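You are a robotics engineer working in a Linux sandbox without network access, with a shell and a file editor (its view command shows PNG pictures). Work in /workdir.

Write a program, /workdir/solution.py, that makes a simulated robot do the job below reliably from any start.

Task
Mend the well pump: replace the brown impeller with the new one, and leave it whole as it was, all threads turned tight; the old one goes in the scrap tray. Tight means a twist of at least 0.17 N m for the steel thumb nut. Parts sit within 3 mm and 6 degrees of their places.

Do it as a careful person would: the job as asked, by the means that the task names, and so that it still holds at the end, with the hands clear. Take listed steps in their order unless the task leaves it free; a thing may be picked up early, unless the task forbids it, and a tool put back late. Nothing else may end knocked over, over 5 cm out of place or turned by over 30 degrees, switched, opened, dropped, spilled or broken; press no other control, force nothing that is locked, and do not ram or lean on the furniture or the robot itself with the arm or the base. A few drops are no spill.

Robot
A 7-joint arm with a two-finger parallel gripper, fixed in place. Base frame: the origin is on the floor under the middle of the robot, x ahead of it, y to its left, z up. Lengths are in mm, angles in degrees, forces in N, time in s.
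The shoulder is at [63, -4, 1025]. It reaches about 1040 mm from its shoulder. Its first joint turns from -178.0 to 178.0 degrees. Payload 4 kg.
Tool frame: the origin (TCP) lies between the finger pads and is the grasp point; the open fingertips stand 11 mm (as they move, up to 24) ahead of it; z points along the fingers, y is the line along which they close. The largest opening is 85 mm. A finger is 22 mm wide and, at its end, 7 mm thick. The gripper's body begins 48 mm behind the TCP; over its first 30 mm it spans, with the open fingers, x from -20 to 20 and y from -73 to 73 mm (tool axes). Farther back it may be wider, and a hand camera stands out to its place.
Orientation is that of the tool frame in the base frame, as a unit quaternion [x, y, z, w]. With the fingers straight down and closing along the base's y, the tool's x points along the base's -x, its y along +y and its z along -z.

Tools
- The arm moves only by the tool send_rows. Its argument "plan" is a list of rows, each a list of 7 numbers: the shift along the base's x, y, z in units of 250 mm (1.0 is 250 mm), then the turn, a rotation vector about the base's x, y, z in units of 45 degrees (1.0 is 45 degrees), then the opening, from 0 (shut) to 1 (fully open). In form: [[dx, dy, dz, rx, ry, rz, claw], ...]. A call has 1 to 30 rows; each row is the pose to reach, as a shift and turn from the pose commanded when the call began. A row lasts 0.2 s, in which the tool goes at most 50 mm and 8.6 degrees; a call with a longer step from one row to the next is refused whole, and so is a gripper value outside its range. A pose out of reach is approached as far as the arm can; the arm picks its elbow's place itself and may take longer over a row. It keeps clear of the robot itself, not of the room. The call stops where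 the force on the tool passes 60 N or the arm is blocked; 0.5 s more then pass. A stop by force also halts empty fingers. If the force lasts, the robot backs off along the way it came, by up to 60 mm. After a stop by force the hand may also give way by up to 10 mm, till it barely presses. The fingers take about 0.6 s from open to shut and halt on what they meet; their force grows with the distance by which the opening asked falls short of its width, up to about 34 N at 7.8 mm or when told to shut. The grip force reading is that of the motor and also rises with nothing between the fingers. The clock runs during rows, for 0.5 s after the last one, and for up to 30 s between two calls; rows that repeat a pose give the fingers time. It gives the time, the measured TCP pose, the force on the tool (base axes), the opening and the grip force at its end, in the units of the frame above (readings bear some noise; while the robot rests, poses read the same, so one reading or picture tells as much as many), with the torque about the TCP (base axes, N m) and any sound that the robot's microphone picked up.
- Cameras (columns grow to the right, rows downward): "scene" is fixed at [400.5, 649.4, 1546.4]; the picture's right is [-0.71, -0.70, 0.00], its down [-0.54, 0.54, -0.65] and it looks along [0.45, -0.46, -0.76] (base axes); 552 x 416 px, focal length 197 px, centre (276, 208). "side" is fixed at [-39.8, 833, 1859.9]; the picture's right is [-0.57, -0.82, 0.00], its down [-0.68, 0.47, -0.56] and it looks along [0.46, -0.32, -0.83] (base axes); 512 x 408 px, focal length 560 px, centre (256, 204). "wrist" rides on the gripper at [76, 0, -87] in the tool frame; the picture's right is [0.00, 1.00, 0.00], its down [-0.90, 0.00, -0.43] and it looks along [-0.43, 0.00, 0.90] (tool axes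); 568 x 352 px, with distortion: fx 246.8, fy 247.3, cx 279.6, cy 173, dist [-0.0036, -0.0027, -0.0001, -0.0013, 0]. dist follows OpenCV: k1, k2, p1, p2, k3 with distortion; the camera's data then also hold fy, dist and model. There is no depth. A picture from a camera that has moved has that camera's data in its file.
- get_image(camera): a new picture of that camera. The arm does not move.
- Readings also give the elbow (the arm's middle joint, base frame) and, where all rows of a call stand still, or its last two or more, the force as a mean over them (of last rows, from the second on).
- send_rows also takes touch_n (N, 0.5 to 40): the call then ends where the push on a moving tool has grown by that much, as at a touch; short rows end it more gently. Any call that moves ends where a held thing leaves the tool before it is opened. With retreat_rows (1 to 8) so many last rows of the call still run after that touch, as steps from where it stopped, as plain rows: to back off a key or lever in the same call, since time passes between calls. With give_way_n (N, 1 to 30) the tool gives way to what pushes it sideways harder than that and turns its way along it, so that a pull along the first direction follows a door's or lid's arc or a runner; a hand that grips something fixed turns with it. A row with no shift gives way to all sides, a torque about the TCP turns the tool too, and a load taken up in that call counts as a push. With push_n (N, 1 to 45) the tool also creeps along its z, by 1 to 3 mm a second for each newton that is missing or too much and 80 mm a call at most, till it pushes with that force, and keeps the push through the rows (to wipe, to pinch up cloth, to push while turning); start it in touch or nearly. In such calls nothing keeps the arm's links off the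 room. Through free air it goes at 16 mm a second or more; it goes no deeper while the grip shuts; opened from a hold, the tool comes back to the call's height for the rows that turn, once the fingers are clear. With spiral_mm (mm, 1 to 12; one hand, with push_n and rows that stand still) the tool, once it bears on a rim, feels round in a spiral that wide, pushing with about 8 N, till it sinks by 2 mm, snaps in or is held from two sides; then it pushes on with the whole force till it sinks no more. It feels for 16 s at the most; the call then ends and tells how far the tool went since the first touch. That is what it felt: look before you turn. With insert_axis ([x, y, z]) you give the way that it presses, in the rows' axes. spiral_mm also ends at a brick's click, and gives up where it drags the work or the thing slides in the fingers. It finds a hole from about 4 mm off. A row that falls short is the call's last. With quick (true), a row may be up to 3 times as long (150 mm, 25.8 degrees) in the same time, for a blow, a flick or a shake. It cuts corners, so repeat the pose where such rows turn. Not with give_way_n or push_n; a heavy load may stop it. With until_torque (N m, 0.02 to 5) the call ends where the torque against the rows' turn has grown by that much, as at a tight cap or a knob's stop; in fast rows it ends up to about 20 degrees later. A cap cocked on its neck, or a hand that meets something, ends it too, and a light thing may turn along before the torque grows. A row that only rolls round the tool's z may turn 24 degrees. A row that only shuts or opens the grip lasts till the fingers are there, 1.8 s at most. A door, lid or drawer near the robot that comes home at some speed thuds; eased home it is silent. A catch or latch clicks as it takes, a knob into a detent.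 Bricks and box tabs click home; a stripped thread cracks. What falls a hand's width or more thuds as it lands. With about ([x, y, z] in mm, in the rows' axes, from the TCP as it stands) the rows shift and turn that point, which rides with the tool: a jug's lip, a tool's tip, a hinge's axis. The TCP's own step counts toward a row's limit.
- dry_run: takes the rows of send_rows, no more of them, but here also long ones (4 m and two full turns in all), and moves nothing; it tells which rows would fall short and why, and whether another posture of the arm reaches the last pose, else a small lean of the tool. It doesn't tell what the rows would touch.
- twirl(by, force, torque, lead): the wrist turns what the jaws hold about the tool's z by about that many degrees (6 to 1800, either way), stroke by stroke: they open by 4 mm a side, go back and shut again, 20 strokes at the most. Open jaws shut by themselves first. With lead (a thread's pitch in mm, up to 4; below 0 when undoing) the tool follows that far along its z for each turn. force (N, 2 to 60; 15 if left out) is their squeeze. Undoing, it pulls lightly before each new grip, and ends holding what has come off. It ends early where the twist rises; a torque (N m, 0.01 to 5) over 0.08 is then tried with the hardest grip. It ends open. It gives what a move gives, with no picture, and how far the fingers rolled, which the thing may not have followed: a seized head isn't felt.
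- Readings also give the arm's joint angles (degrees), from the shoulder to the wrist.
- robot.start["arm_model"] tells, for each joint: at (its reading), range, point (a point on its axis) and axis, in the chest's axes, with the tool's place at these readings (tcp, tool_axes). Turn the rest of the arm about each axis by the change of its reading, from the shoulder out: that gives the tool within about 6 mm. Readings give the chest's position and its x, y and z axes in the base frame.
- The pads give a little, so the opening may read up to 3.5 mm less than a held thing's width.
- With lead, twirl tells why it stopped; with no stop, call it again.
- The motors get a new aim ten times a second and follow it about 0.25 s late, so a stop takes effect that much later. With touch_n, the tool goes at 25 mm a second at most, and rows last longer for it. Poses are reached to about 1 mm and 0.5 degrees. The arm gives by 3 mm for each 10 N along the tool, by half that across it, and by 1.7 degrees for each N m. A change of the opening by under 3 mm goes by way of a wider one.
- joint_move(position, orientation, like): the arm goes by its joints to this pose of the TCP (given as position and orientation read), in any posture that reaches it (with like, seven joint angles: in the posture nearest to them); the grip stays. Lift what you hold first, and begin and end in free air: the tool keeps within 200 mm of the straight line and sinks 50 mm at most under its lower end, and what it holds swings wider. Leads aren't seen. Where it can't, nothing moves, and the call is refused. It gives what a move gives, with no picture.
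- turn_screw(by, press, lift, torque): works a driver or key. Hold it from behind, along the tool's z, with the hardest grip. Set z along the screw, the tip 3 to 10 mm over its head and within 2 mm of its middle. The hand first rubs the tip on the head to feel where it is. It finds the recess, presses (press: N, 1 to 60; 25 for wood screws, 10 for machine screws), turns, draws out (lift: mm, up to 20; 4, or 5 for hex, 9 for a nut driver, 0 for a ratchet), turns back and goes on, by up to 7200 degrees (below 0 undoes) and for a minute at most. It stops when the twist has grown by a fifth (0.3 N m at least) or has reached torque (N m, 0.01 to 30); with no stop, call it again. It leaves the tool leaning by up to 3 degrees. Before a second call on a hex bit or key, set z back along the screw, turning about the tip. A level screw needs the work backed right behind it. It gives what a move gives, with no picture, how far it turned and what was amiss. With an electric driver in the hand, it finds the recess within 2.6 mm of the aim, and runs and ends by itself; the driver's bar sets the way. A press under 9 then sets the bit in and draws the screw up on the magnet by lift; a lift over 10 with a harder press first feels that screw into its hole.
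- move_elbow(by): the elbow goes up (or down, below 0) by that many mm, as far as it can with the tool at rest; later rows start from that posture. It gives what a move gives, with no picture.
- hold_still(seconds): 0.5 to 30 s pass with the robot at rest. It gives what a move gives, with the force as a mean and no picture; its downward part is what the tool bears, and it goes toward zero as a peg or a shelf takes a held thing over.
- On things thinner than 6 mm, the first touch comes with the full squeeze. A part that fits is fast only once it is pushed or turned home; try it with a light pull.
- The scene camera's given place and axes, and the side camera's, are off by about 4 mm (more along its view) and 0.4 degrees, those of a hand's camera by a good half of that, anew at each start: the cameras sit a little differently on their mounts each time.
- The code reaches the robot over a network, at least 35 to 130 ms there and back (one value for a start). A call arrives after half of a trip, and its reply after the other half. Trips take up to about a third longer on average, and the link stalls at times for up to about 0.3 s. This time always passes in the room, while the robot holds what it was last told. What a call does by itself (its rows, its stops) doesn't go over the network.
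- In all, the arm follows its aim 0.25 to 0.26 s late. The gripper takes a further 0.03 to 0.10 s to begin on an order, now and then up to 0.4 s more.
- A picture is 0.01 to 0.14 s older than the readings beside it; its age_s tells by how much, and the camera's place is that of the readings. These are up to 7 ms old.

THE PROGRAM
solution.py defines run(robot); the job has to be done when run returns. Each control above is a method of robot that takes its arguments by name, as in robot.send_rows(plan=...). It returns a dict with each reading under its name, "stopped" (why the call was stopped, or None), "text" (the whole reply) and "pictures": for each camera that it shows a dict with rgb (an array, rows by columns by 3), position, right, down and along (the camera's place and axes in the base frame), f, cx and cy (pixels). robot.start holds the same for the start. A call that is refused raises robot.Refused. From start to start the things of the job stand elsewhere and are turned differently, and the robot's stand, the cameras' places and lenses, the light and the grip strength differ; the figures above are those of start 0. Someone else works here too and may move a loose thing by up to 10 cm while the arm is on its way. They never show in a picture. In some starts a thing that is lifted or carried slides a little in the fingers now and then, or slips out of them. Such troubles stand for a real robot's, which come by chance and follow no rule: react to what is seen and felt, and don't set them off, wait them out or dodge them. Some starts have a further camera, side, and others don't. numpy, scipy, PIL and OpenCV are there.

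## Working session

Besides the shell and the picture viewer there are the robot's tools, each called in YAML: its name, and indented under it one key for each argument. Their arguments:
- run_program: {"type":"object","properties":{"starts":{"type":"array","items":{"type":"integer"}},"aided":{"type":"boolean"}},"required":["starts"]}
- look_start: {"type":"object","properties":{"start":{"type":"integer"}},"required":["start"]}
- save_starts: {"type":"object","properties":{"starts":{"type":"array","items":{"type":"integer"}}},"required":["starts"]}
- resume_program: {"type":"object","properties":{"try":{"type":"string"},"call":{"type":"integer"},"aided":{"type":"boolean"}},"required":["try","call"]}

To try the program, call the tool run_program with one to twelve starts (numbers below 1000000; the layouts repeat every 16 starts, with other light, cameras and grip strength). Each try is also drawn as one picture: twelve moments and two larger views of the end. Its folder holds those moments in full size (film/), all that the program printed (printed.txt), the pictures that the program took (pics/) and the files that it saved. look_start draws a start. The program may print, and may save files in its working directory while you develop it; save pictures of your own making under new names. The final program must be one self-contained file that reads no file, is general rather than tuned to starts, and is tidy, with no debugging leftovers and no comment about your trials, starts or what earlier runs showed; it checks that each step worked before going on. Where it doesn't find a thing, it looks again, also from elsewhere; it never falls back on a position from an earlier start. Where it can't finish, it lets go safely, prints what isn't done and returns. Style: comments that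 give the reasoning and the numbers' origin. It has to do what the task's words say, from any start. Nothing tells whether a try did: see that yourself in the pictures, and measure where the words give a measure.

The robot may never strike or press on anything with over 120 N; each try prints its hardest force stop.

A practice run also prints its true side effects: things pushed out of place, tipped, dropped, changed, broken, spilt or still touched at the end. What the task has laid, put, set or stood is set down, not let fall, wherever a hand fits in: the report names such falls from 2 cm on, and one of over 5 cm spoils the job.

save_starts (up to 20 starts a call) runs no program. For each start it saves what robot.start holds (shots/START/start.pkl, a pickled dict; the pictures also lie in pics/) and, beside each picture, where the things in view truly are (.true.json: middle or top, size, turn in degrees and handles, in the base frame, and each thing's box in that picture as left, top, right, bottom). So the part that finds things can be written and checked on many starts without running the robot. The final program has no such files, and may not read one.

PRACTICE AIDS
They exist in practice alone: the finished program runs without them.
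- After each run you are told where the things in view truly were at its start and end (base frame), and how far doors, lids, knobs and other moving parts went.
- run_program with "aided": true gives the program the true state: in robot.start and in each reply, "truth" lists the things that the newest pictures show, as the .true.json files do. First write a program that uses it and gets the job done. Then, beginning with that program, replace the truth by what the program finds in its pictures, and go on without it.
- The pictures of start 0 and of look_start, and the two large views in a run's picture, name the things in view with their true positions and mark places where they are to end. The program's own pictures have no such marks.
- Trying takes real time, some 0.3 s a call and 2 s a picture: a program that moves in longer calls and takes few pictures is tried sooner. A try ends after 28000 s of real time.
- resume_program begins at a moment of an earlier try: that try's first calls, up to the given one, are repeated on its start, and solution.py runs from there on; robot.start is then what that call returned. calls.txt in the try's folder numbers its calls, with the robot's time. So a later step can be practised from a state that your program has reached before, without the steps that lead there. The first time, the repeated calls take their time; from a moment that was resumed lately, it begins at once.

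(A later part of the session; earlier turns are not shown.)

```bash
cd /workdir && cat src/e_hand.py src/g_plan.py
```

```text
# ---------------------------------------------------------------- the arm

def hand_down(place, yaw):
    """The tool with its fingers straight down; yaw is the way that its camera looks."""
    return Pose(place, spin(yaw * UP) * Rotation.from_quat([0, 1, 0, 0]))


def facing(tool):
    """The yaw of a tool, also of one that leans."""
    return heading(tool.turn.apply([0, 1, 0])) - 90


def lean(tool):
    return 180 - tool.tilt


def hand_balls(opening):
    """The hand and the wrist as balls (x, y, z, radius) in the tool's axes."""
    half, tip = opening / 2, fingertip(opening)
    balls = [(0, y, -67, 22) for y in (-53, -27, 0, 27, 53)]                      # the palm
    balls += [(x, y, -98, 24) for x, y in ((0, -48), (0, 48), (-22, -20), (-22, 20), (22, -20), (22, 20))]
    balls += [(58, 0, -96, 26), (82, 0, -96, 26), (30, 0, -147, 32), (62, -22, -147, 28), (62, 22, -147, 28)]  # cameras
    balls += [(0, 0, z, 50) for z in range(-150, -351, -50)]                      # the wrist
    for side in (-1, 1):                                                          # pads, then links
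        balls += [(x, side * (half + 3.5), tip - back, 3.7) for x in (-7.5, 0, 7.5) for back in (3.7, 11, 18)]
        balls += [(x, side * (half + 8), tip - back, 6) for x in (-5, 5) for back in (12, 21)]
        balls += [(x, side * (half + 11), tip - back, 10) for x in (-6, 6) for back in (30, 42)]
        balls += [(0, side * (half + 18), -40, 20)]
    return np.array(balls, float)


def lowest(tool, opening):
    """The height of the hand's lowest point, less a margin for what its balls leave out."""
    balls = hand_balls(opening)
    return (tool(balls[:, :3])[:, 2] - 1.35 * balls[:, 3]).min()


class Arm:
    """The arm's model, which tells beforehand what its joints will do."""

    def __init__(self, start):
        model = start['arm_model']
        self.at, self.axes, self.limits = (np.array(model[key], float) for key in ('at', 'axis', 'range'))
        self.points = np.array(model['point']) + start['chest position']
        self.tcp, self.tool_axes = np.array(model['tcp']) + start['chest position'], np.transpose(model['tool_axes'])
        self.shoulder = np.array([*self.points[0, :2], self.points[1, 2]])

    def links(self, joints):
        """The tool's place and axes at these joint angles, and each joint's place and axis."""
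        turn, shift, points, axes = np.eye(3), np.zeros(3), [], []
        for point, axis, angle in zip(self.points, self.axes, np.radians(joints - self.at)):
            points.append(turn @ point + shift)
            axes.append(turn @ axis)
            turn = turn @ cv2.Rodrigues(axis * angle)[0]
            shift = points[-1] - turn @ point
        return turn @ self.tcp + shift, turn @ self.tool_axes, np.array(points), np.array(axes)

    def follow(self, joints, path):
        """The joint angles and the elbow's place along a path. The joints move no more than they must."""
        for goal in path:
            place, turn, points, axes = self.links(joints)
            effect = np.r_[np.cross(axes, place - points).T / 1000, axes.T]
            miss = np.r_[(goal.place - place) / 1000, cv2.Rodrigues(goal.turn.as_matrix() @ turn.T)[0].ravel()]
            joints = joints + np.degrees(effect.T @ np.linalg.solve(effect @ effect.T + 1e-4 * np.eye(6), miss))
            yield joints, points[3]


class Hand:
    """Moves the tool. Rows count from the pose last commanded, so that one is kept in aim."""

    TWIST = 150  # the last joint ends at 175 degrees
    UPPER_ARM, FOREARM, WRIST = 421, 315, 310  # from the shoulder to the TCP, by the arm's model
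    REACH = 725  # from the shoulder to the wrist, with the elbow still a little bent

    def __init__(self, robot):
        self.robot, self.now = robot, robot.start
        self.arm = Arm(robot.start)
        self.shoulder = self.arm.shoulder
        self.aim, self.asked = self.pose, 85.0
        self.mount = np.zeros(6)
        self.load = None  # the part that is in the fingers

    @property
    def pose(self):
        return Pose(self.now['position'], Rotation.from_quat(self.now['orientation']))

    @property
    def opening(self):
        return self.now['opening']

    def bearing(self, place):
        return heading(place - self.shoulder)

    def twist(self, tool):
        """About where the last joint stands for this pose; 0 with the camera on the far side."""
        return wrap(facing(tool) - self.bearing(tool.place) + 180)

    def twisted(self, place, twist):
        return hand_down(place, self.bearing(place) + 180 + twist)

    def reaches(self, tool):
        """Whether the arm gets there with its elbow up, and its wrist neither straight nor at an end."""
        out = tool([0, 0, -self.WRIST]) - self.shoulder
        span = length(out)
        if not 320 < span <= self.REACH:
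            return False
        dip = math.acos((span ** 2 + self.FOREARM ** 2 - self.UPPER_ARM ** 2) / (2 * span * self.FOREARM))
        forearm = spin(math.degrees(dip) * level(heading(out) + 90)).apply(out / span)
        return (25 < between(forearm, tool.axis) < 112
                and between(np.cross(tool.axis, forearm), tool.turn.apply([0, 1, 0])) <= self.TWIST + 1)

    def within_reach(self, tool):
        """The pose, drawn in toward the robot as far as the arm's length needs."""
        out = tool([0, 0, -self.WRIST]) - self.shoulder
        most = math.sqrt(max((self.REACH - 5) ** 2 - out[2] ** 2, 1))
        return tool.shifted(-out * [1, 1, 0] * max(0, 1 - most / length(out[:2])))

    def send(self, steps, opening=None, **options):
        """Run rows of (shift, rotation vector). Tells whether they ran to their end."""
        self.asked = self.asked if opening is None else min(opening, 85)
        self.now = self.robot.send_rows(
            plan=[[*map(float, np.r_[shift / 250, turn / 45, self.asked / 85])] for shift, turn in steps],
            **options)
        shift, turn = steps[-1]
        self.aim = Pose(self.aim.place + shift, spin(turn) * self.aim.turn)
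        short = self.now['stopped'] or 'out of reach' in self.now['text']
        if short or 'push_n' in options:
            self.aim = self.pose
        if self.load and self.opening < self.load.gripped - 3:
            # The part has gone, or it has slid to where it is thinner. Let the fingers come to rest.
            self.now = self.robot.hold_still(seconds=1)
            if self.opening < 6:
                raise Lost
            self.load.gripped = self.opening
        return not short

    def path(self, start, goal, joint, step=45):
        """The rows' poses on a straight line, turning the way round that spares the last joint, which
        stands at about this angle. Leaning swings the whole arm, so that goes at half speed."""
        turn = (self.twist(goal) - joint - wrap(self.twist(start) - joint)
                + wrap(self.bearing(goal.place) - self.bearing(start.place)))
        if abs(self.twist(goal)) > self.TWIST + 15:
            turn = wrap(turn)
        tip = (spin(-turn * UP) * goal.turn * start.turn.inv()).as_rotvec(degrees=True)
        count = math.ceil(max(length(goal.place - start.place) / step, (abs(turn) + 2 * length(tip)) / 8.3, 1))
        return [Pose(start.place + (goal.place - start.place) * t, spin(turn * t * UP) * spin(tip * t) * start.turn)
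                for t in np.arange(1, count + 1) / count]

    def elbows(self, goal, height):
        """Where the elbow goes if the hand crosses at this height, leans, and comes down to the goal.
        None if a joint nears its end, or the wrist nearly straightens, which makes the arm swing wildly."""
        joints, over = np.array(self.now['joint angles']), Pose([*goal.place[:2], height], goal.turn)
        down, over = map(self.within_reach, (hand_down(over.place, facing(goal)), over))
        path = (self.path(self.aim, down, joints[6])[::-2][::-1] + self.path(down, over, self.twist(down))
                + self.path(over, goal, self.twist(goal)))
        joints, elbows = map(np.array, zip(*self.arm.follow(joints, path)))
        low, high = self.arm.limits.T
        return elbows if (joints > low + 3).all() and (joints < high - 1).all() and joints[:, 5].min() > 25 else None

    def move(self, goal, opening=None, step=45, rest=0, **options):
        """Straight to the goal. Tells whether the rows ran to their end."""
        path = self.path(self.aim, goal, self.now['joint angles'][6], step)
        batch = 20  # rows; their rotation vectors must stay under half a turn
        while path:
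            steps = [(p.place - self.aim.place, (p.turn * self.aim.turn.inv()).as_rotvec(degrees=True))
                     for p in path[:batch]]
            path = path[batch:]
            if not self.send(steps + steps[-1:] * (0 if path else rest), opening, **options):
                # A slip that is already known of may still stop the next call.
                return 'left the tool' in (self.now['stopped'] or '') and self.move(goal, opening, step, rest, **options)
        return True

    def mind_elbow(self):
        """The elbow drifts aside as the hand turns to and fro. At its highest it is in line again."""
        aside = wrap(self.bearing(np.array(self.now['elbow'])) - self.bearing(self.aim.place))
        twist = self.twist(self.aim)  # which swings it by 0.08 times as much, but that comes back
        if abs(aside + 0.08 * twist) > 9 and abs(twist) < 65 and lean(self.aim) < 15:
            self.now = self.robot.move_elbow(by=100)

    def settle(self):
        """Put the aim right, in free air. Half of the miss is taken for its error; the rest is
        the joints' friction, which leaves the tool up to a millimetre off, each time another way."""
        miss = (self.pose.turn * self.aim.turn.inv()).as_rotvec(degrees=True)
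        self.aim = Pose((self.aim.place + self.pose.place) / 2, spin(miss / 2) * self.aim.turn)

    def fly(self, goal, opening=None, step=45):
        """Through free air, to rest at the goal. A load goes at half speed, so as not to be flung."""
        for _ in range(2):
            self.move(goal, opening, min(step, 22) if self.load else step, rest=1)
            if length(self.pose.place - goal.place) < 4 or 'out of reach' in self.now['text']:
                return
            self.aim = self.pose
        if length(self.pose.place - goal.place) > 8:
            raise Failed('the arm is held up')

    def rise(self, by, step=12, **options):
        return self.move(self.aim.shifted(by * UP), step=step, **options)

    def creep(self, goal, stops, back=UP):
        """To the goal by way of stops so far back from it. Tells whether nothing was touched."""
        for stop in stops:
            if not self.move(goal.shifted(stop * back), step=5, touch_n=8):
                return False
            self.settle()
        return True

    def roll(self, angle, rise=0.0, step=12, **options):
        """Turn about the tool's axis, anticlockwise from above, and rise meanwhile."""
        count = math.ceil(abs(angle) / step)
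        return self.send([(-self.aim.axis * rise * t, -self.aim.axis * angle * t)
                          for t in np.arange(1, count + 1) / count], **options)

    def fingers(self, opening):
        if opening:
            self.load = None
        self.send([(np.zeros(3), np.zeros(3))], opening)

    def look(self):
        picture = self.robot.get_image(camera='wrist')['pictures']['wrist']
        return View(picture, self.mount, self.pose, self.opening)


# ---------------------------------------------------------------- where the hand has room

def grounded(part, held, opening, turn):
    """The tool's pose, turned like this, that brings the held part down at the origin; and how far
    the part has yet to drop if the fingers reach the ground first."""
    tool = part.shape.resting(turn * held.turn, np.zeros(3)) * held.inverse()
    drop = max(0, -lowest(tool, opening))
    return tool.shifted((drop + 0.01) * UP), drop


def stance(part, held, opening):
    """(cost, tool pose) that sets a part, held like this, on the ground at the origin: upright if
    the hand can lean so far, or else in the rest that is next best. What is let go between two
    rests rocks, and from 25 degrees off it may well fall over."""
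    down = hand_down(np.zeros(3), 0).turn
    turns = [Rotation.align_vectors([UP], [(down * held.turn).apply(UP)])[0] * down]
    turns += [down * spin(0, angle, 0) for angle in range(-45, 61, 5)]

    def option(turn):
        tool, drop = grounded(part, held, opening, turn)
        cost = min(rest + 3.6 * abs((tool * held).tilt - rest) for rest, _ in Part.RESTS[part.shape])
        return cost + 8 * drop + 1e3 * (lean(tool) > 60.5), tool

    return min(map(option, turns), key=lambda one: one[0])


class Room:
    """Chooses grips and places for one part, by how near the hand comes to everything else."""

    def __init__(self, bench, part):
        self.bench, self.hand, self.grid, self.part = bench, bench.hand, bench.grid, part
        self.solids = [(shape, pose.inverse()) for shape, pose in bench.solids(part)]
        unknown = bench.unknown()  # how far off it is, at every 20 mm of height
        self.off_unknown = np.array([bench.grid.away(unknown > height) for height in range(0, 500, 20)])
        self.off_lumps = bench.grid.away(bench.lumps)

    def crowding(self, tool, opening, held=None):
        """The cost of going to this pose and back: 0 in the open, about 100 at 3 mm from something,
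        and endless if the hand, or the part that it holds, would touch it or can't get there."""
        hover = tool * Pose(-HOVER * UP)
        if lowest(tool, opening) < self.bench.z or not all(map(self.hand.reaches, (tool, hover.shifted(80 * UP)))):
            return math.inf
        balls = hand_balls(opening)
        if held:  # the points of its rims, lifted off the ground on which it is to stand
            rims = tool.inverse()((tool * held)(self.part.shape.rims[::3]) + 8 * UP)
            balls = np.vstack([balls, np.c_[rims, np.full(len(rims), 0.5)]])
        way = [tool, tool * Pose(-HOVER / 2 * UP)] + [pose.shifted(up * UP) for up in (20, 50, 90) for pose in (tool, hover)]
        centres, radii = np.array([pose(balls[:, :3]) for pose in way]), balls[:, 3]
        cells, heights = self.grid.cells(centres), centres[..., 2] - self.bench.z
        gaps = np.min([shape.distance(into(centres)) for shape, into in self.solids], 0) - radii
        storeys = np.clip((heights - radii) // 20, 0, len(self.off_unknown) - 1).astype(int)
        gaps = np.minimum(gaps, self.off_unknown[(storeys, *cells)] - radii)
        if gaps.min() < 0.5:
            return math.inf
        # A lump may be a false one, and is taken to be as high as the small parts are.
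        gaps = np.minimum(gaps, np.maximum(np.maximum(self.off_lumps[cells], heights - 25) - radii, 0))
        near = 5 * radii * np.exp(-gaps / 6) + 0.3 * np.maximum(radii - self.off_unknown[0][cells], 0)
        swing = self.bench.overswing(hover)
        return near.sum(1).max() + (40 * swing if swing < 8 else math.inf)

    def effort(self, tool):
        """A small cost for turning the last joint there."""
        return 0.1 * abs(self.hand.twist(tool) - self.hand.twist(self.hand.aim))

    def plain_grip(self):
        """The tool's pose for the plain grip on the part, or None. If there is room, it is the grip
        in which the part was put down, so that it goes back into the pump the way round it was."""
        part, pose = self.part, self.part.pose
        if pose.tilt > 8:
            return None
        same = part.held and part.shape is not NUT
        first = facing(pose * part.held.inverse()) if same else 0
        flats = {HEAD: 180, IMPELLER: 60}.get(part.shape)
        yaws = pose.yaw + 90 + np.arange(0, 360, flats) if flats else first + np.arange(0, 360, 10)
        tools = [hand_down(pose([0, 0, part.hold - 20]) + 20 * UP, yaw) for yaw in yaws]
        return cheapest([(0.5 * abs(wrap(facing(tool) - first)) if same else self.effort(tool), tool) for tool in tools],
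                        lambda tool: self.crowding(tool, part.width + GAPE))

    def any_grip(self):
        """(tool pose, width) of a grip by a waist, from whichever side there is room, that lets the
        part be set down most nearly upright. The fingers always close across the part's axis."""
        part, shape = self.part, self.part.shape
        poses = [part.pose] + [part.pose * Pose(shape.height * UP, spin(180, 0, 0))] * (shape is SLEEVE)  # ends alike
        options = []
        for pose, roll, angle in itertools.product(poses, range(0, 360, 15), range(-180, 180, 10)):
            if shape is not HEAD:  # a round part has no roll of its own; start from a level closing line
                roll += heading(pose.turn.inv().apply(UP))
            turn = hand_down(np.zeros(3), roll).turn * spin(0, angle, 0)
            tool = pose * Pose(np.zeros(3), turn)
            askew = abs(90 - between(tool.turn.apply([0, 1, 0]), UP))
            if lean(tool) < 61 and askew < 35:
                cost = max(0, angle - 60, -40 - angle) + 0.3 * lean(tool) + 0.2 * min(abs(angle), 60) + 0.7 * askew
                # The waist lies so deep between the pads, and so far off their middle.
                options += [(cost + 2 * (14 - depth) + 2 * abs(aside), (pose, turn, angle, waist, depth, aside))
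                            for waist in part.waists for depth in (3, 6, 10, 14) for aside in (-7, -3.5, 0, 3.5, 7)]

        def grip(option):
            _, turn, _, (height, width), depth, aside = option
            return Pose(height * UP, turn) * Pose([aside, 0, depth - fingertip(width)]), width

        def surcharge(option):
            (own, width), pose, angle = grip(option), option[0], option[2]
            if lowest(pose * own, width) < self.bench.z:
                return math.inf
            # The pads must touch the part at that waist, and nothing wider, even if they are a little off.
            balls, misses = hand_balls(width), np.array([[0, 0, 0], [4, 0, 3.5], [-4, 0, 3.5]])
            gaps = shape.distance(own(balls[:, :3] + misses[:, None])) - balls[:, 3]
            if gaps.min() < -1.5 or gaps[0].min() > 1:
                return math.inf
            cost = self.crowding(pose * own, width + GAPE)
            if math.isfinite(cost):
                cost = 0.3 * cost + max(0, stance(part, own.inverse(), width)[0] - max(0, angle - 60, -40 - angle))
            return cost

        option = cheapest(options, surcharge)
        if option is None:
            raise Failed(f'the hand has no room to pick the {part.name} up')
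        part.pose = option[0]
        own, width = grip(option)
        return part.pose * own, width

    def putting(self, places, costs, leans=(0,)):
        """The tool's pose that sets the held part down at one of these places, or None.
        By leaning outward, the hand reaches farther."""
        part, hand = self.part, self.hand
        _, tool = stance(part, part.held, part.gripped)
        # The arm leans the hand best to its side, so a part that needs that is turned to suit.
        sideways, now = (tool * part.held).tilt + lean(tool) > 20, hand.twist(hand.aim)
        options = [(cost + 5 * out + 0.2 * abs(abs(twist) - 90 if sideways else twist - now), (place, twist, out))
                   for place, cost in zip(places, costs) for twist in range(-135, 136, 30) for out in leans]

        def goal(place, twist, out):
            turn = spin(hand.bearing(place) * UP) * spin(0, -out, 0) * spin((180 + twist) * UP) * tool.turn
            return grounded(part, part.held, part.gripped, turn)[0].shifted(place)

        chosen = cheapest(options, lambda option: self.crowding(goal(*option), part.gripped + GAPE, part.held))
        return chosen and goal(*chosen)

    def parking(self, keep_clear):
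        """The same for a free place on the table: near the pump, but not near the table's edge, where
        a part that slips would be lost, nor near the places where the hand still has to work."""
        bench, grid, shape = self.bench, self.grid, self.part.shape
        tall = shape.height > 40
        free = grid.away(~bench.top | (bench.stands(self.part) > 0) | bench.lumps) - min(shape.radius, 28)
        cost = (grid.off(bench.pump.place) + 6 * np.maximum(26 - free, 0)
                + (1 + tall) * np.maximum(190 - grid.away(bench.air()), 0)
                + 2 * np.maximum(grid.off(self.hand.shoulder) - 630, 0))
        for place in keep_clear:
            cost += 4 * np.maximum((130 if tall else 90) - grid.off(place), 0)
        # Nor should the way there lead over the open sleeve, into which a part could fall.
        for place in [pose.place for solid, pose in bench.solids(self.part) if solid is SLEEVE]:
            if length((place - bench.pump.place)[:2]) > 50:
                seen = upright(place, heading(place - bench.pump.place)).inverse()(grid.at(0))
                cost += 3 * (seen[..., 0] > 0) * np.maximum(50 - np.abs(seen[..., 1]), 0)
        fits = (free > 5)[::3, ::3]
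        goal = self.putting(grid.at(bench.z)[::3, ::3][fits], cost[::3, ::3][fits])
        if goal is None:
            raise Failed(f'there is no room on the table for the {self.part.name}')
        return goal
```

```bash
cd /workdir && cat src/f_bench.py
```

```text
# ---------------------------------------------------------------- the table and what is on it

SURE = 0.5     # the match of a part that is in plain view; other things give under 0.45
LIKELY = 0.35  # will do where the part is expected, or where nothing better is found
GAPE = 14      # by which the fingers open wider than what they go round
HOVER = 45     # back from a grip: the part shows whole between the open fingers
ROOM = 400     # half the table's width; farther from the pump there may be walls
SWING = 38     # the same as an angle at the shoulder, which is about 500 mm from the table's near half


class Part:
    """A loose thing, and what is known of it. seat is its pose in the pump."""

    # The TCP's height over the underside in the plain grip from above, in which the tips end 2 to
    # 4 mm over whatever is under them. Then the waists (height, width) by which it can be held;
    # the plain grip is on the first.
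    GRIPS = {NUT: (28, [(9.5, 23.5)]), HEAD: (46.5, [(28, 32), (45, 26), (16, 56)]), SLEEVE: (81, [(58, 54)]),
             DIFFUSER: (26, [(9, 46)]), IMPELLER: (33.5, [(14, 16), (4, 38)]), TRAY: (0, [(0, 0)])}
    # The ways (tilt, roll about its own axis) in which it lies still on a plane, by its convex hull.
    RESTS = {NUT: [(0, 0), (42, 0), (90, 0), (180, 0)], SLEEVE: [(0, 0), (90, 0)],
             DIFFUSER: [(0, 0), (90, 0), (180, 0)], IMPELLER: [(0, 0), (90, 0), (138, 0), (180, 0)],
             HEAD: [(0, 0), (70, 90), (90, 90), (114, 90), (147, 0), (180, 0)]}

    def __init__(self, name, shape, seat=None, colour=None):
        self.name, self.shape, self.colour = name, shape, colour
        self.hold, self.waists = self.GRIPS[shape]
        self.width = self.waists[0][1]
        self.seat = self.pose = seat  # pose is None while it is carried or lost
        self.held = None              # its pose in the tool's axes
        self.gripped = self.width     # the opening that was read on it
        self.yaw = None               # the tool's yaw when it was taken from the pump
        self.laid_out = seat is None  # whether it stands where a person put it


class Bench:
    """A map of the table round the pump: where it is bare, and what stands on it."""

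    def __init__(self, pump, hand):
        self.pump, self.hand, self.z = pump, hand, pump.place[2]
        self.grid = Grid(pump.place, 480, 4)
        self.top = np.zeros(self.grid.x.shape, bool)  # the cells that are known to be table
        self.lumps = np.zeros(self.grid.x.shape, bool)  # those where something unknown lies
        self.tray = Part('scrap tray', TRAY)
        self.things = [self.tray]

    def solids(self, skip=None):
        """(shape, pose) of all that is known."""
        poses = [self.hand.pose * thing.held if thing is self.hand.load else thing.pose for thing in self.things]
        return [(BASE, self.pump)] + [(thing.shape, pose) for thing, pose in zip(self.things, poses)
                                      if pose and thing is not skip]

    def skins(self, skip=None):
        return np.vstack([pose(shape.cloud) for shape, pose in self.solids(skip)])

    def stands(self, skip=None):
        """How high the known things stand over each cell."""
        heights, points = np.zeros(self.top.shape), self.skins(skip)
        np.maximum.at(heights, self.grid.cells(points), points[:, 2] - self.z)
        return heights

    def table(self):
        """The cells of the table, with the gaps that things and their shadows leave filled in."""
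        grid = self.grid
        return grid.away(grid.away(self.top | (self.stands(self.hand.load) > 0)) > 36) > 37

    def past(self, mask):
        """How far each cell lies past the first one of the mask on the line from the robot to it."""
        grid, shoulder = self.grid, self.hand.shoulder
        sector = np.degrees(np.arctan2(grid.y - shoulder[1], grid.x - shoulder[0])).astype(int) % 360
        radius, first = grid.off(shoulder), np.full(360, 1e4)
        np.minimum.at(first, sector[mask], radius[mask])
        return radius - first[sector]

    def air(self):
        """The cells between the robot and the table."""
        table = self.table()
        past = self.past(table)
        return ~table & (past < 20) & (past > -1e3)

    def unknown(self):
        """How high something may stand over each cell that is neither table nor air. Next to the
        pump that is the leaflet, which leans away from the robot and rises by under 2 mm in each one."""
        air = self.air()
        unknown = ndimage.binary_opening(~self.table() & ~air, iterations=3)
        return np.where((self.grid.off(self.pump.place) > ROOM) & ~air, 1e3, unknown * (2 * self.past(unknown) + 5))

    def drawn_in(self, place):
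        """The nearest place at which the hand has room to turn round. Its camera stands out by 110 mm,
        and the elbow swings by 12 degrees as it turns."""
        out = (place - self.pump.place) * [1, 1, 0]
        place = place - out * max(0, 1 - (ROOM - 115) / (length(out) + 1e-9))
        aside = wrap(self.hand.bearing(place) - self.hand.bearing(self.pump.place))
        return Pose(place).turned(spin((np.clip(aside, 12 - SWING, SWING - 12) - aside) * UP), self.hand.shoulder).place

    def overswing(self, tool):
        """By how many degrees the elbow, on the way to this pose, leaves the room that is known to be
        free: close to the shoulder, toward the pump, and toward the things put out for the robot."""
        hand = self.hand
        elbows = hand.elbows(tool, max(tool.place[2], self.z + 180))
        if elbows is None:
            return math.inf
        ahead = upright(hand.shoulder, hand.bearing(self.pump.place)).inverse()
        laid_out = [heading(ahead(thing.pose.place)) for thing in self.things if thing.pose and thing.laid_out]
        left, right = (max([SWING] + [side * angle + 12 for angle in laid_out]) for side in (1, -1))
        return max([0] + [max(heading(elbow) - left, -right - heading(elbow))
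                          for elbow in ahead(elbows[len(elbows) // 3:]) if abs(elbow[1]) > 150])

    def floors(self):
        """The level grounds over the table: (their cells, how far outside; height; colour)."""
        floors = [(self.grid.outside(self.pump, *PLATE[:2]), PLATE[2], 'blue')]
        if self.tray.pose:
            floors.append((self.grid.outside(self.tray.pose, *TRAY_SIZE) + 3, TRAY_FLOOR, 'red'))
        return floors

    def grounds(self, place):
        """The places under this one on which a thing may lie; two of them near a floor's edge."""
        gaps = [(outside[self.grid.cells(place)], height) for outside, height, _ in self.floors()]
        heights = [height for gap, height in gaps if gap < 15] + [0] * all(gap > -15 for gap, _ in gaps)
        return [np.array([*place[:2], self.z + height]) for height in heights]

    # ------------------------------------------------------------ keeping the map up

    def in_sight(self, view):
        """The cells that the unknown can't hide from this view."""
        sight = np.linspace(self.grid.at(self.z), view.camera.place, 12)[1:-1]
        return (self.unknown()[self.grid.cells(sight)] < sight[..., 2] - self.z).all(0)

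    def chart(self, view):
        """Enter the bare table that the view shows, and the lumps: on the table whatever has sharp
        edges, which shadows have not, and on the plate or in the tray whatever has another colour."""
        grid = self.grid
        view.cover(self.skins())
        gap = grid.outside(self.pump, *PLATE[:2])
        seeds = (grid.away(~self.top) > 20) & self.in_sight(view) if self.top.any() else (gap > 15) & (gap < 70)
        bare = view.bare(grid.at(self.z)[seeds])
        self.top |= ndimage.binary_opening(pick(bare, view.pixels(grid.at(self.z))) > 0.5, iterations=2)
        sharp = cv2.dilate(ramp(np.sqrt(view.slopes[..., 0] + view.slopes[..., 2]), 0.03, 0.06), np.ones((9, 9)))
        points = grid.at(self.z + 8)
        strange = pick(sharp * (1 - bare), view.pixels(points))
        seen = view.shows(points) & (pick(cv2.dilate(view.nearness, np.ones((9, 9))), view.pixels(points)) == 0)
        for outside, height, colour in self.floors():
            points, inside = grid.at(self.z + height), outside < -3
            strange[inside] = 1 - pick(view.tint(colour), view.pixels(points))[inside]
            seen[inside] = (view.shows(points) & (grid.away(self.stands() > height + 4) > 4))[inside]
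        seen = ndimage.binary_erosion(seen & self.in_sight(view))
        seen &= (grid.away(~self.table()) > 10) & (grid.off(self.pump.place) < ROOM - 15)
        self.lumps[seen] = (ndimage.uniform_filter(strange * seen, 3) > 0.8)[seen]

    def lump_places(self, near):
        """The middles of the lumps, the nearest first. Even a nut covers ten cells."""
        labels, count = ndimage.label(ndimage.binary_dilation(self.lumps, iterations=2))
        lumps = [self.grid.at(self.z)[self.lumps & (labels == k + 1)] for k in range(count)]
        return sorted((cells.mean(0) for cells in lumps if len(cells) > 4), key=lambda place: length((place - near)[:2]))

    def lump_at(self, place, otherwise=None):
        """The middle of the lump that is at this place."""
        return next((lump for lump in self.lump_places(place) if length(lump - place) < 40), otherwise)

    def enter(self, part, pose):
        """The part is known to be there, so it is no lump any more."""
        part.pose = pose
        self.lumps[self.grid.off(pose(part.shape.middle)) < part.shape.radius + 0.6 * part.shape.height] = False

    def take_stock(self, view):
        """Bring the map up to date. If a loose thing is seen to have gone from its place and a lump
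        nearby looks like it, someone has moved it."""
        self.track_tray(view)
        self.chart(view)
        for thing in self.things[1:]:
            if thing.pose and thing.pose is not thing.seat and thing.pose.tilt < 8:
                view.cover(self.skins(thing))
                if view.shows(thing.pose(thing.shape.rims)).mean() > 0.8 and self.check(thing, view)[0] < LIKELY:
                    score, pose = self.find(thing, view, thing.pose.place, 130)
                    if score > SURE:
                        self.enter(thing, pose)

    # ------------------------------------------------------------ telling things

    def redness(self, view, pose):
        """How much of a tray at this pose is red in the view; None if too little of it shows."""
        view.cover(self.skins(self.tray))
        points = pose(TRAY.cloud[::5])
        shown = view.shows(points)
        return pick(view.tint('red'), view.pixels(points[shown])).mean() if shown.mean() > 0.4 else None

    def track_tray(self, view):
        """Look for the red oblong, unless it is where it was. Tells whether the view shows it."""
        grid, tray = self.grid, self.tray
        before = tray.pose and self.redness(view, tray.pose)
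        if before and before > 0.85:
            return True
        red = pick(view.tint('red'), view.pixels(grid.at(self.z + TRAY.height - 8)))
        scores = {yaw: cv2.filter2D(red, -1, grid.stamp(yaw, *TRAY_SIZE) - grid.stamp(yaw, *TRAY_SIZE, rim=8))
                  for yaw in range(0, 180, 6)}
        score, yaw = best((score.max(), yaw) for yaw, score in scores.items())
        if score > 0.6:
            view.cover(self.skins(tray))
            turns = [upright(grid.place(scores[yaw].argmax(), self.z), yaw + turn + across)
                     for turn in range(-8, 9, 2) for across in (0, 90)]
            pose = fit([view], TRAY, search([view], TRAY, turns, lattice(2, 20, 20, 0), True)[1], [2, 2, 0, 0, 0, 2])
            gain = match([view], TRAY, pose) - (match([view], TRAY, tray.pose) if tray.pose else 0)
            if (self.redness(view, pose) or 0) > 0.8 and gain > 0.1:
                tray.pose = pose
                return True
        return (before or 0) > 0.7

    def looks_like(self, part, view, pose):
        """Whether the thing at this pose has the part's colour."""
        points = pose(part.shape.cloud)
        points = points[view.shows(points)]
        if len(points) < 20:
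            return False
        pixels = view.pixels(points)
        if part.colour == 'brass' and pick(view.glare, pixels).mean() > 0.3:  # it mirrors the lamp
            return True
        for colour in ('brown', 'brass', 'red', 'blue'):
            if (pick(view.tint(colour), pixels).mean() > 0.4) != (colour == part.colour):
                return False
        table = self.grid.at(self.z)[self.top & (self.grid.off(pose.place) < 200)]
        table = pick(view.rgb, view.pixels(table[view.shows(table)]))
        shade = np.median(pick(view.rgb, pixels)) / np.median(table) if len(table) else 1
        # Black plastic that catches the light is nearly as pale as the table.
        return {'white': shade > 0.75, 'black': shade < 0.9}.get(part.colour, True)

    def judge(self, part, views, pose):
        """(match, pose); the match is void if the colour is wrong in every view. A nut on its side
        mirrors the table in its faces, so a quarter of its outline never shows."""
        score = match(views, part.shape, pose) / (0.75 if part.shape is NUT and 60 < pose.tilt < 120 else 1)
        return score * any(self.looks_like(part, view, pose) for view in views), pose

    def likeliest(self, part, views, found):
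        """Of (match, pose) pairs, the one that explains the most. A plain outline matches well where
        a richer one belongs, so each point counts by how much it matches better than chance."""
        def evidence(score, pose):
            # What stands in another thing's place is that thing.
            inside = min(np.quantile(solid.distance((place.inverse() * pose)(part.shape.cloud)), 0.1)
                         for solid, place in self.solids(part))
            points = sum(view.shows(view.outline(part.shape, pose)[0]).sum() for view in views)
            return (score - 0.3) * points if inside > -1.5 or pose is part.seat else -math.inf

        weight, one = best((evidence(*one), one) for one in found if one[0] > 0.3)
        return one if weight > 0 else (0.0, None)

    def check(self, part, view, reach=4):
        """(match, pose) of the part, close to where it is thought to be. One view can't tell its height."""
        shape, yaws = part.shape, (-4, -2, 0, 2, 4) if part.shape is HEAD or 8 < part.pose.tilt < 172 else (0,)
        poses = [part.pose.turned(spin(yaw * UP), part.pose(shape.middle)) for yaw in yaws]
        _, pose = search([view], shape, poses, lattice(1, reach, reach, 0))
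        return self.judge(part, [view], fit([view], shape, pose, [1.5, 1.5, 0, 0, 0, 2 * (len(yaws) > 1)]))

    def find(self, part, view, near, reach):
        """The best (match, pose) for the part standing upright, among the lumps within reach of a place."""
        view.cover(self.skins(part))
        return best(self.lying(part, [view], self.grounds(place), [(0, 0)]) for place in self.lump_places(near)
                    if length((place - near)[:2]) < reach)

    def lying(self, part, views, grounds, rests):
        """The best (match, pose) for the part in one of these rests, about one of these places."""
        shape, found = part.shape, []
        size = max(shape.radius, shape.height / 2)
        reach = 10 + max(min(shape.radius, 28), shape.height / 2)  # a lump may be just one end of it
        for (tilt, roll), ground in itertools.product(rests, grounds):
            # From one yaw to the next, the part's far end moves by 6 mm at most.
            yaws = np.arange(0, 360 if tilt % 180 else 180 if shape is HEAD else 1, min(15, math.degrees(6 / size)))
            poses = [shape.resting(spin(yaw * UP) * spin(0, tilt, 0) * spin(roll * UP), ground) for yaw in yaws]
            _, pose = search(views, shape, poses, lattice(2.5, reach, reach, 0), True)
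            if shape is HEAD and roll:  # on its round parts it rolls till either ear is down
                rolled = [pose * upright([0, 0, 0], angle) for angle in range(-12, 13, 2)]
                _, pose = search(views, shape, rolled, lattice(1.5, 3, 3, 0), True)
            if shape is NUT:  # too small for the rough search to tell which way it points
                poses = [one.shifted(pose(shape.middle) - one(shape.middle)) for one in poses]
                _, pose = search(views, shape, poses, lattice(1, 6, 6, 0))
            pose = fit(views, shape, pose, [2, 2, 0, 0, 0, 5 * (len(yaws) > 1)], rough=shape is not NUT)
            found += [self.judge(part, views, pose)]
            if len(views) > 1:  # it may lie askew, against or on something
                score, pose = self.judge(part, views, self.freed(part, views, pose))
                found += [(score - 0.05, pose)]
        return self.likeliest(part, views, found)

    def freed(self, part, views, pose):
        """The pose after a fit in which it may shift and tip any way."""
        spread = [3, 3, 3, 10, 10, 5 * (part.shape is HEAD)]
        return fit(views, part.shape, pose, spread, pose.turn, rough=True)

    def perched(self, part, views):
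        """The best (match, pose) for the part in its seat, on the shaft or a rod, or on top of what is on them."""
        shape, found = part.shape, [self.judge(part, views, part.seat)]
        if found[0][0] > SURE and shape is not NUT:
            return found[0]
        if shape is NUT:
            ears = [self.pump([u, 0, NUT_SEAT]) for u in (-40, 40)]
            found = [self.lying(part, views, ears, Part.RESTS[NUT])]
            feet = [[u, 0, NUT_SEAT] for u in (-ROD_SPAN, ROD_SPAN)] + [[0, 0, HEAD_SEAT + HEAD.height - 6]]
        else:
            feet = [[0, 0, part.seat.place[2] - self.z]] + [[u, 0, 20] for u in (-ROD_SPAN, ROD_SPAN) if shape is not HEAD]
        tips = [spin(0, 0, 0)] + [spin(tilt * level(way)) for tilt in (12, 25, 40) for way in range(0, 360, 45)]
        yaws = (0, -8, 8, -20, 20) if shape is HEAD else (0,)
        for u, _, low in feet:
            for height in np.arange(low, max(ROD_TOP + 5, low + 1), 20) + 9:
                middle = self.pump([u, 0, height]) + shape.middle
                poses = [upright(middle - shape.middle, self.pump.yaw + yaw).turned(tip, middle)
                         for tip in tips for yaw in yaws]
                _, pose = search(views, shape, poses, lattice(2.5, 15, 15, 10), True)
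                flipped = [pose * Pose(shape.height * UP, spin(180, 0, 0))] * (shape is NUT)
                found += [self.judge(part, views, self.freed(part, views, pose)) for pose in [pose] + flipped]
        return self.likeliest(part, views, found)

    def in_hand(self, part, view):
        """How the part sits in the fingers: as it was gripped, or slid down between the pads, or,
        if neither matches, swung about them too."""
        tool, shape = view.tool, part.shape
        was = tool * part.held

        def fitted(poses, shifts, handicap):
            pose = fit([view], shape, search([view], shape, poses, shifts)[1],
                       [0.4, 0.3, 3, 0.5, 1, 2 * (shape is HEAD)], tool.turn)
            return match([view], shape, pose) - handicap, pose

        found = [fitted([was], np.zeros((1, 3)), 0), fitted([was], lattice(0.5, 0, 0, 15), 0.05)]
        if best(found)[0] < LIKELY + 0.05:
            pads = tool([0, 0, fingertip(view.opening) - 6])
            swung = [was.turned(spin(tool.turn.apply([0, angle, 0])), pads) for angle in range(-28, 29, 4)]
            found.append(fitted(swung, tool.turn.apply(lattice(1, 5, 0, 15)), 0.15))
        _, pose = best(found)
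        yaw = 0.0
        if shape is IMPELLER:  # turn it to where the flats of its six-sided bore show
            top = Pose((IMPELLER.height - HUB.height) * UP)
            hubs = [pose * upright(top.place, yaw) for yaw in range(-30, 30, 2)]
            yaw = (pose.inverse() * search([view], HUB, hubs, lattice(0.4, 0.8, 0.8, 0))[1]).yaw
        # One view is good to about 1 mm and 2 degrees; within that, the grip itself tells better.
        if length(pose.place - was.place) < 2 and between(pose.axis, was.axis) < 3.5:
            pose = was
        return tool.inverse() * pose * upright([0, 0, 0], yaw)
```

```bash
cd /workdir && sed -n 1,310p src/h_job.py
```

```text
# ---------------------------------------------------------------- the job

class Job:
    STROKE = 2 * Hand.TWIST
    PITCH = 1.0   # of the M6 rods
    THREAD = 6.0  # how far a nut rises before it is off its thread
    SHORT = 0.25  # the gap under a nut that is run down but not yet tightened
    # N m. A reading has a noise of 0.025, so FIRM is well over the 0.17 asked for. At about 0.4
    # the pads slip on the nut, so they can't strip its thread.
    FIRM, TIGHT = 0.24, 0.32
    # An impeller's hub reads 14 mm between the pads in line with the flats of its bore, and 15 to 16
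    # otherwise. Pads that are off the flats keep twisting it, which can jam it on the shaft.
    FLATS = 14.6

    def __init__(self, robot):
        self.robot, self.hand = robot, Hand(robot)
        self.bench = None
        self.left = ['find the parts', 'scrap the brown impeller', 'fit the new impeller', 'close the pump',
                     'tighten the nuts', 'check the scrap tray']

    def run(self):
        self.survey()
        self.left.pop(0)
        *off, old = self.strip()
        self.left.pop(0)
        self.new.seat, self.new.yaw = old.seat, old.yaw
        self.carry(self.new, self.refit)
        self.left.pop(0)
        for part in reversed(off):
            self.carry(part, self.screw_on if part.shape is NUT else self.refit)
        self.left.pop(0)
        self.tighten_all()
        self.left.pop(0)
        self.travel(self.over(old.pose.place), 85)
        if not self.in_tray(old):
            self.carry(old, self.scrap)
        self.left.pop(0)

    def carry(self, part, deliver):
        """Bring the part where it belongs. If it is lost on the way, get it back."""
        hand = self.hand
        for _ in range(10):
            try:
                self.fetch(part)
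                if deliver(part):
                    return
            except Lost:
                print(f'The {part.name} is neither in the fingers nor in its place; looking for it.')
                hand.load = None
                self.seek(part, hand.pose.place)
        raise Failed(f'the {part.name} could not be put in its place')

    # ------------------------------------------------------------ finding things

    def find_pump(self):
        """Roughly where the pump stands, and the two views that bear it out."""
        hand = self.hand
        height = hand.pose.place[2]
        views = [View(picture) for picture in self.robot.start['pictures'].values()]
        ahead = hand.bearing(hand.pose.place)
        for aside in (None, 0, 35, -35, 70, -70, 105, -105):
            if aside is not None:
                place = hand.shoulder + 450 * level(np.clip(ahead + aside, -170, 170))
                hand.fly(hand.within_reach(hand.twisted(np.array([*place[:2], height]), 140)), 85)
                views = [hand.look(), View(self.robot.get_image(camera='scene')['pictures']['scene'])]
            score, pump = spot_pump(views, Grid(hand.shoulder, 900, 10), range(500, 941, 20), range(0, 180, 15))
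            if score < 0.1:
                continue
            # From two sides, with the pump in the middle of the picture and the hand over the leaflet.
            views = []
            for twist in sorted((-120, 120), key=lambda t: abs(t - hand.twist(hand.aim))):
                yaw = hand.bearing(pump.place) + 180 + twist
                place = pump.place - 85 * level(yaw)
                place[2] = max(place[2] + 330, height - 130)
                hand.fly(hand.within_reach(hand_down(place, yaw)), 85)
                views.append(hand.look())
            score, pump = spot_pump(views, Grid(pump.place, 220, 4), pump.place[2] + np.arange(-72, 73, 6),
                                    pump.yaw + np.arange(-16, 17, 4))
            if score > 0.3:
                return pump, views
        raise Failed('the pump is not to be seen')

    def survey(self):
        hand = self.hand
        pump, views = self.find_pump()
        # Close views from all round: what the camera's error does to one, it undoes in the opposite one.
        for twists in ((135, 45, -45, -135), (100, 0, -100)):
            for twist in np.array(twists) * np.sign(hand.twist(hand.aim)):
                yaw = hand.bearing(pump.place) + 180 + twist
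                tool = hand.within_reach(hand_down(pump.place + 35 * level(yaw) + 210 * UP, yaw))
                if hand.aim.place[2] > tool.place[2] + 40:
                    hand.fly(tool.shifted(30 * UP))
                    if not hand.move(tool, step=5, touch_n=6):
                        raise Failed('something stands higher than the pump should')
                hand.fly(tool)
                views.append(hand.look())
                hand.mind_elbow()
            hand.mount, found, miss = calibrate(views, pump)
            if miss < 1:
                break
        else:
            raise Failed('the pump does not look as it should')
        pump = self.touch_height(found)
        for view in views:
            view.remount(hand.mount)

        self.bench = bench = Bench(pump, hand)
        self.nuts = [Part('nut', NUT, pump * Pose([u, 0, NUT_SEAT])) for u in (-ROD_SPAN, ROD_SPAN)]
        self.head = Part('head', HEAD, pump * Pose(HEAD_SEAT * UP), 'brass')
        self.sleeve = Part('sleeve', SLEEVE, pump * Pose(SLEEVE_SEAT * UP))
        self.stages = [(Part('diffuser', DIFFUSER, pump * Pose((DIFFUSER_SEAT + STAGE * k) * UP), 'black'),
                        Part('impeller', IMPELLER, pump * Pose((IMPELLER_SEAT + STAGE * k) * UP), 'white'))
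                       for k in reversed(range(STAGES))]
        self.new = Part('new impeller', IMPELLER, colour='white')
        bench.things += [*self.nuts, self.head, self.sleeve, *sum(self.stages, ()), self.new]
        for view in views:
            bench.take_stock(view)
        if bench.tray.pose is None:
            self.seek_tray(pump.place)
        score, pose = best(bench.find(self.new, view, pump.place, 300) for view in views)
        if score > SURE:
            bench.enter(self.new, pose)
        else:
            self.seek(self.new, pump.place)

    def touch_height(self, pump):
        """Pictures from straight above can't tell the table's height from the camera's. The shut
        fingertips on a nut's top can; the pump's pose and the camera's mount are put right by it."""
        hand = self.hand
        top = min((pump([u, 0, NUT_SEAT + NUT.height]) for u in (-ROD_SPAN, ROD_SPAN)),
                  key=lambda place: length(place - hand.shoulder))
        error = self.touch(top)
        if error is None:
            raise Failed('no nut is felt where one is seen')
        hand.mount[:3] += error * hand.look().camera.turn.inv().apply(UP)
        return pump.shifted(error * UP)

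    def touch(self, top):
        """Feel with the shut fingertips how much higher than this place a nut's top is; None if it is not there."""
        hand = self.hand
        touching = hand.twisted(top + fingertip(0) * UP, hand.twist(hand.aim))
        hand.fly(touching.shifted(42 * UP))
        hand.fingers(0)
        hand.fly(touching.shifted(13 * UP), step=15)
        error = None if hand.rise(-26, step=2, touch_n=4) else hand.pose.place[2] - touching.place[2]
        hand.rise(42)
        return error

    def look(self, part=None):
        """A picture in which to see this part. The map is brought up to date from it."""
        view = self.hand.look()
        self.bench.take_stock(view)
        view.cover(self.bench.skins(part))
        return view

    def vantages(self, place):
        """Views of the table from high up: first round this place, then all round the pump."""
        hand, bench = self.hand, self.bench
        side = level(hand.bearing(bench.pump.place) + 90)
        now = float(np.clip(hand.twist(hand.aim), -120, 120))
        for target, twist in [(place, now), (place, now - math.copysign(120, now)),
                              (bench.pump.place + 230 * side, -90), (bench.pump.place - 230 * side, 90),
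                              (bench.pump.place, 0), (bench.pump.place + 100 * side, 120),
                              (bench.pump.place - 100 * side, -120)]:
            yaw = hand.bearing(target) + 180 + twist
            over = bench.drawn_in(np.array([*target[:2], bench.z + 320]) - 40 * level(yaw))
            self.travel(hand.within_reach(hand.twisted(over, twist)), None if hand.load else 85)
            yield self.look()

    def seek_tray(self, place):
        if not any(self.bench.track_tray(view) for view in self.vantages(place)):
            raise Failed('the scrap tray is not to be seen')

    def close_views(self, part, place):
        """Views of a place from three sides. Where there is room, the hand comes down warily to
        just over the part's size: from higher up, a nut is only 15 pixels wide."""
        hand, bench, views = self.hand, self.bench, []
        size = math.hypot(2 * part.shape.radius, part.shape.height)
        for twist in np.array([120, 0, -120]) * math.copysign(1, hand.twist(hand.aim)):
            yaw = hand.bearing(place) + 180 + twist
            self.travel(self.over(place - 30 * level(yaw), yaw), 85)
            lows = [hand_down([*hand.aim.place[:2], z], yaw) for z in np.arange(bench.z + size + HOVER, hand.aim.place[2], 30)]
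            room = Room(bench, part)
            low = next((tool for tool in lows if room.crowding(tool, 85) < 60), None)
            if low:
                hand.move(low, step=5, touch_n=6)
            views.append(self.look(part))
        return views

    def sightings(self, part, place):
        """(match, pose) for each place where a part that was last known about here may have got to."""
        bench, tried = self.bench, []
        at_pump = length((place - bench.pump.place)[:2]) < 110
        if at_pump and part.seat:
            yield bench.perched(part, self.close_views(part, bench.pump.place))
        for _ in self.vantages(place):
            yield 0.0, None
            for spot in bench.lump_places(place)[:5]:
                # A lump seems to shift, or goes, when it is seen from another side.
                if any(length(spot - old) < 25 for old in tried) or bench.lump_at(spot) is None:
                    continue
                views = self.close_views(part, spot)
                tried += [spot, bench.lump_at(spot, spot)]
                yield bench.lying(part, views, bench.grounds(tried[-1]), Part.RESTS[part.shape])
        if part.seat and not at_pump:
            yield bench.perched(part, self.close_views(part, bench.pump.place))

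    def seek(self, part, place):
        part.pose, part.held, found = None, None, []
        for sighting in self.sightings(part, place):
            found.append(sighting)
            # The longer nothing better turns up, the less is asked of the best so far.
            if best(found)[0] > max(SURE + 0.04 - 0.02 * len(found), LIKELY + 0.05):
                break
        score, pose = best(found)
        if score < LIKELY:
            raise Failed(f'the {part.name} is not to be seen')
        self.bench.enter(part, pose)

    def confirm(self, part):
        """Look whether the part still lies where it did; if not, find it."""
        before = part.pose
        score, pose = self.bench.check(part, self.look(part))
        if score < LIKELY - 0.05:
            self.seek(part, before.place)
            return False
        part.pose = pose
        return length(pose.place - before.place) < 6

    def in_tray(self, part):
        self.confirm(part)
        inside = self.bench.tray.pose.inverse()(part.pose(part.shape.middle))
        return (np.abs(inside) < [TRAY_SIZE[0] / 2, TRAY_SIZE[1] / 2, TRAY.height]).all()

    def check_hold(self, part):
        view = self.look(part)
        part.held = self.bench.in_hand(part, view)
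        return view

    # ------------------------------------------------------------ carrying things

    def clear_height(self, goal):
        """The TCP's height at which the hand and its load pass over everything on the way to the goal."""
        hand, bench, hang = self.hand, self.bench, 0.0
        for tool in (hand.aim, hand_down(goal.place, 0), goal):
            tool = Pose(np.zeros(3), tool.turn)
            hang = max(hang, -lowest(tool, 0))
            if hand.load:  # it may slide down by some 8 mm
                hang = max(hang, 8 - (tool * hand.load.held)(hand.load.shape.rims)[:, 2].min())
        way = np.zeros(bench.top.shape, bool)
        way[bench.grid.cells(np.linspace(hand.aim.place, goal.place, 100))] = True
        off, unknown = bench.grid.away(way), np.minimum(bench.unknown(), 270)  # the leaflet's height
        # The camera reaches out by 110 mm, at 70 mm over the TCP.
        return bench.z + 12 + max(max(bench.stands(hand.load).max(), unknown[off < 55].max()) + hang,
                                  unknown[off < 120].max() - 70)

    def over(self, place, yaw=None):
        """The hand at that height over this place, or, if that is too far off, pointing at it."""
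        hand = self.hand
        if yaw is None:
            yaw = hand.bearing(place) + 180 + np.clip(hand.twist(hand.aim), -140, 140)
        place = self.bench.drawn_in(place)
        tool = hand.within_reach(hand_down([*place[:2], self.clear_height(hand_down(place, yaw))], yaw))
        wrist = tool([0, 0, -Hand.WRIST])
        return tool.turned(Rotation.align_vectors([place - wrist], [-UP])[0], wrist)

    def travel(self, goal, opening=None):
        """Up, across, and down to the goal. The hand doesn't cross while it leans, nor turn near a wall."""
        hand, height = self.hand, self.clear_height(goal)
        turns = abs(hand.twist(goal) - hand.twist(hand.aim)) > 15
        if hand.aim.place[2] < height - 3 and not hand.rise(height - hand.aim.place[2], step=15):
            if hand.now['stopped']:
                raise Failed('the hand is held down')
        for tool in (hand.aim, goal):
            place = self.bench.drawn_in(np.array([*tool.place[:2], max(height, tool.place[2])]))
            if lean(tool) > 15 or (turns and length((place - tool.place)[:2]) > 5):
                hand.fly(hand.within_reach(hand_down(place, facing(tool))), opening)
        if goal.place[2] < height - 3:
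            hand.fly(hand.within_reach(goal.shifted((height - goal.place[2]) * UP)), opening)
            hand.mind_elbow()
            if lean(goal) > 15 and not hand.move(goal, step=5, touch_n=8) and hand.now['stopped']:
                raise Failed('something is in the way of the hand')
        hand.fly(goal, opening, step=45 if goal.place[2] >= height - 3 else 25)

    def hold(self, part, pose):
        """The fingers have shut on the part at this pose, which squares it up and centres it."""
        hand = self.hand
        held = hand.pose.inverse() * pose
        held = held.turned(Rotation.align_vectors([held.axis * [1, 0, 1]], [held.axis])[0], fingertip(hand.opening) * UP)
        part.held, part.gripped, hand.load = held.shifted([0, -held.place[1], 0]), hand.opening, part

    def grip(self, part, pose, goal, width):
        """Go in along the fingers and shut them on the part. Tells whether they have it."""
        hand = self.hand
        hand.fingers(width + GAPE)
        if hand.creep(goal, (10, 4, 0), -goal.axis) or length(hand.pose.place - goal.place) < 2.5:
            hand.fingers(0)
            if abs(hand.opening - width + 1) < 4:
                self.hold(part, pose)
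                part.pose, part.laid_out = None, False
                return True
            hand.fingers(width + GAPE)
        hand.move(goal * Pose(-HOVER * UP), step=12)
        return False

    def let_go(self, part, pose):
        hand = self.hand
        hand.fingers(part.gripped + GAPE)
        part.pose = pose
        hand.move(hand.aim * Pose(-HOVER * UP), step=12)
```

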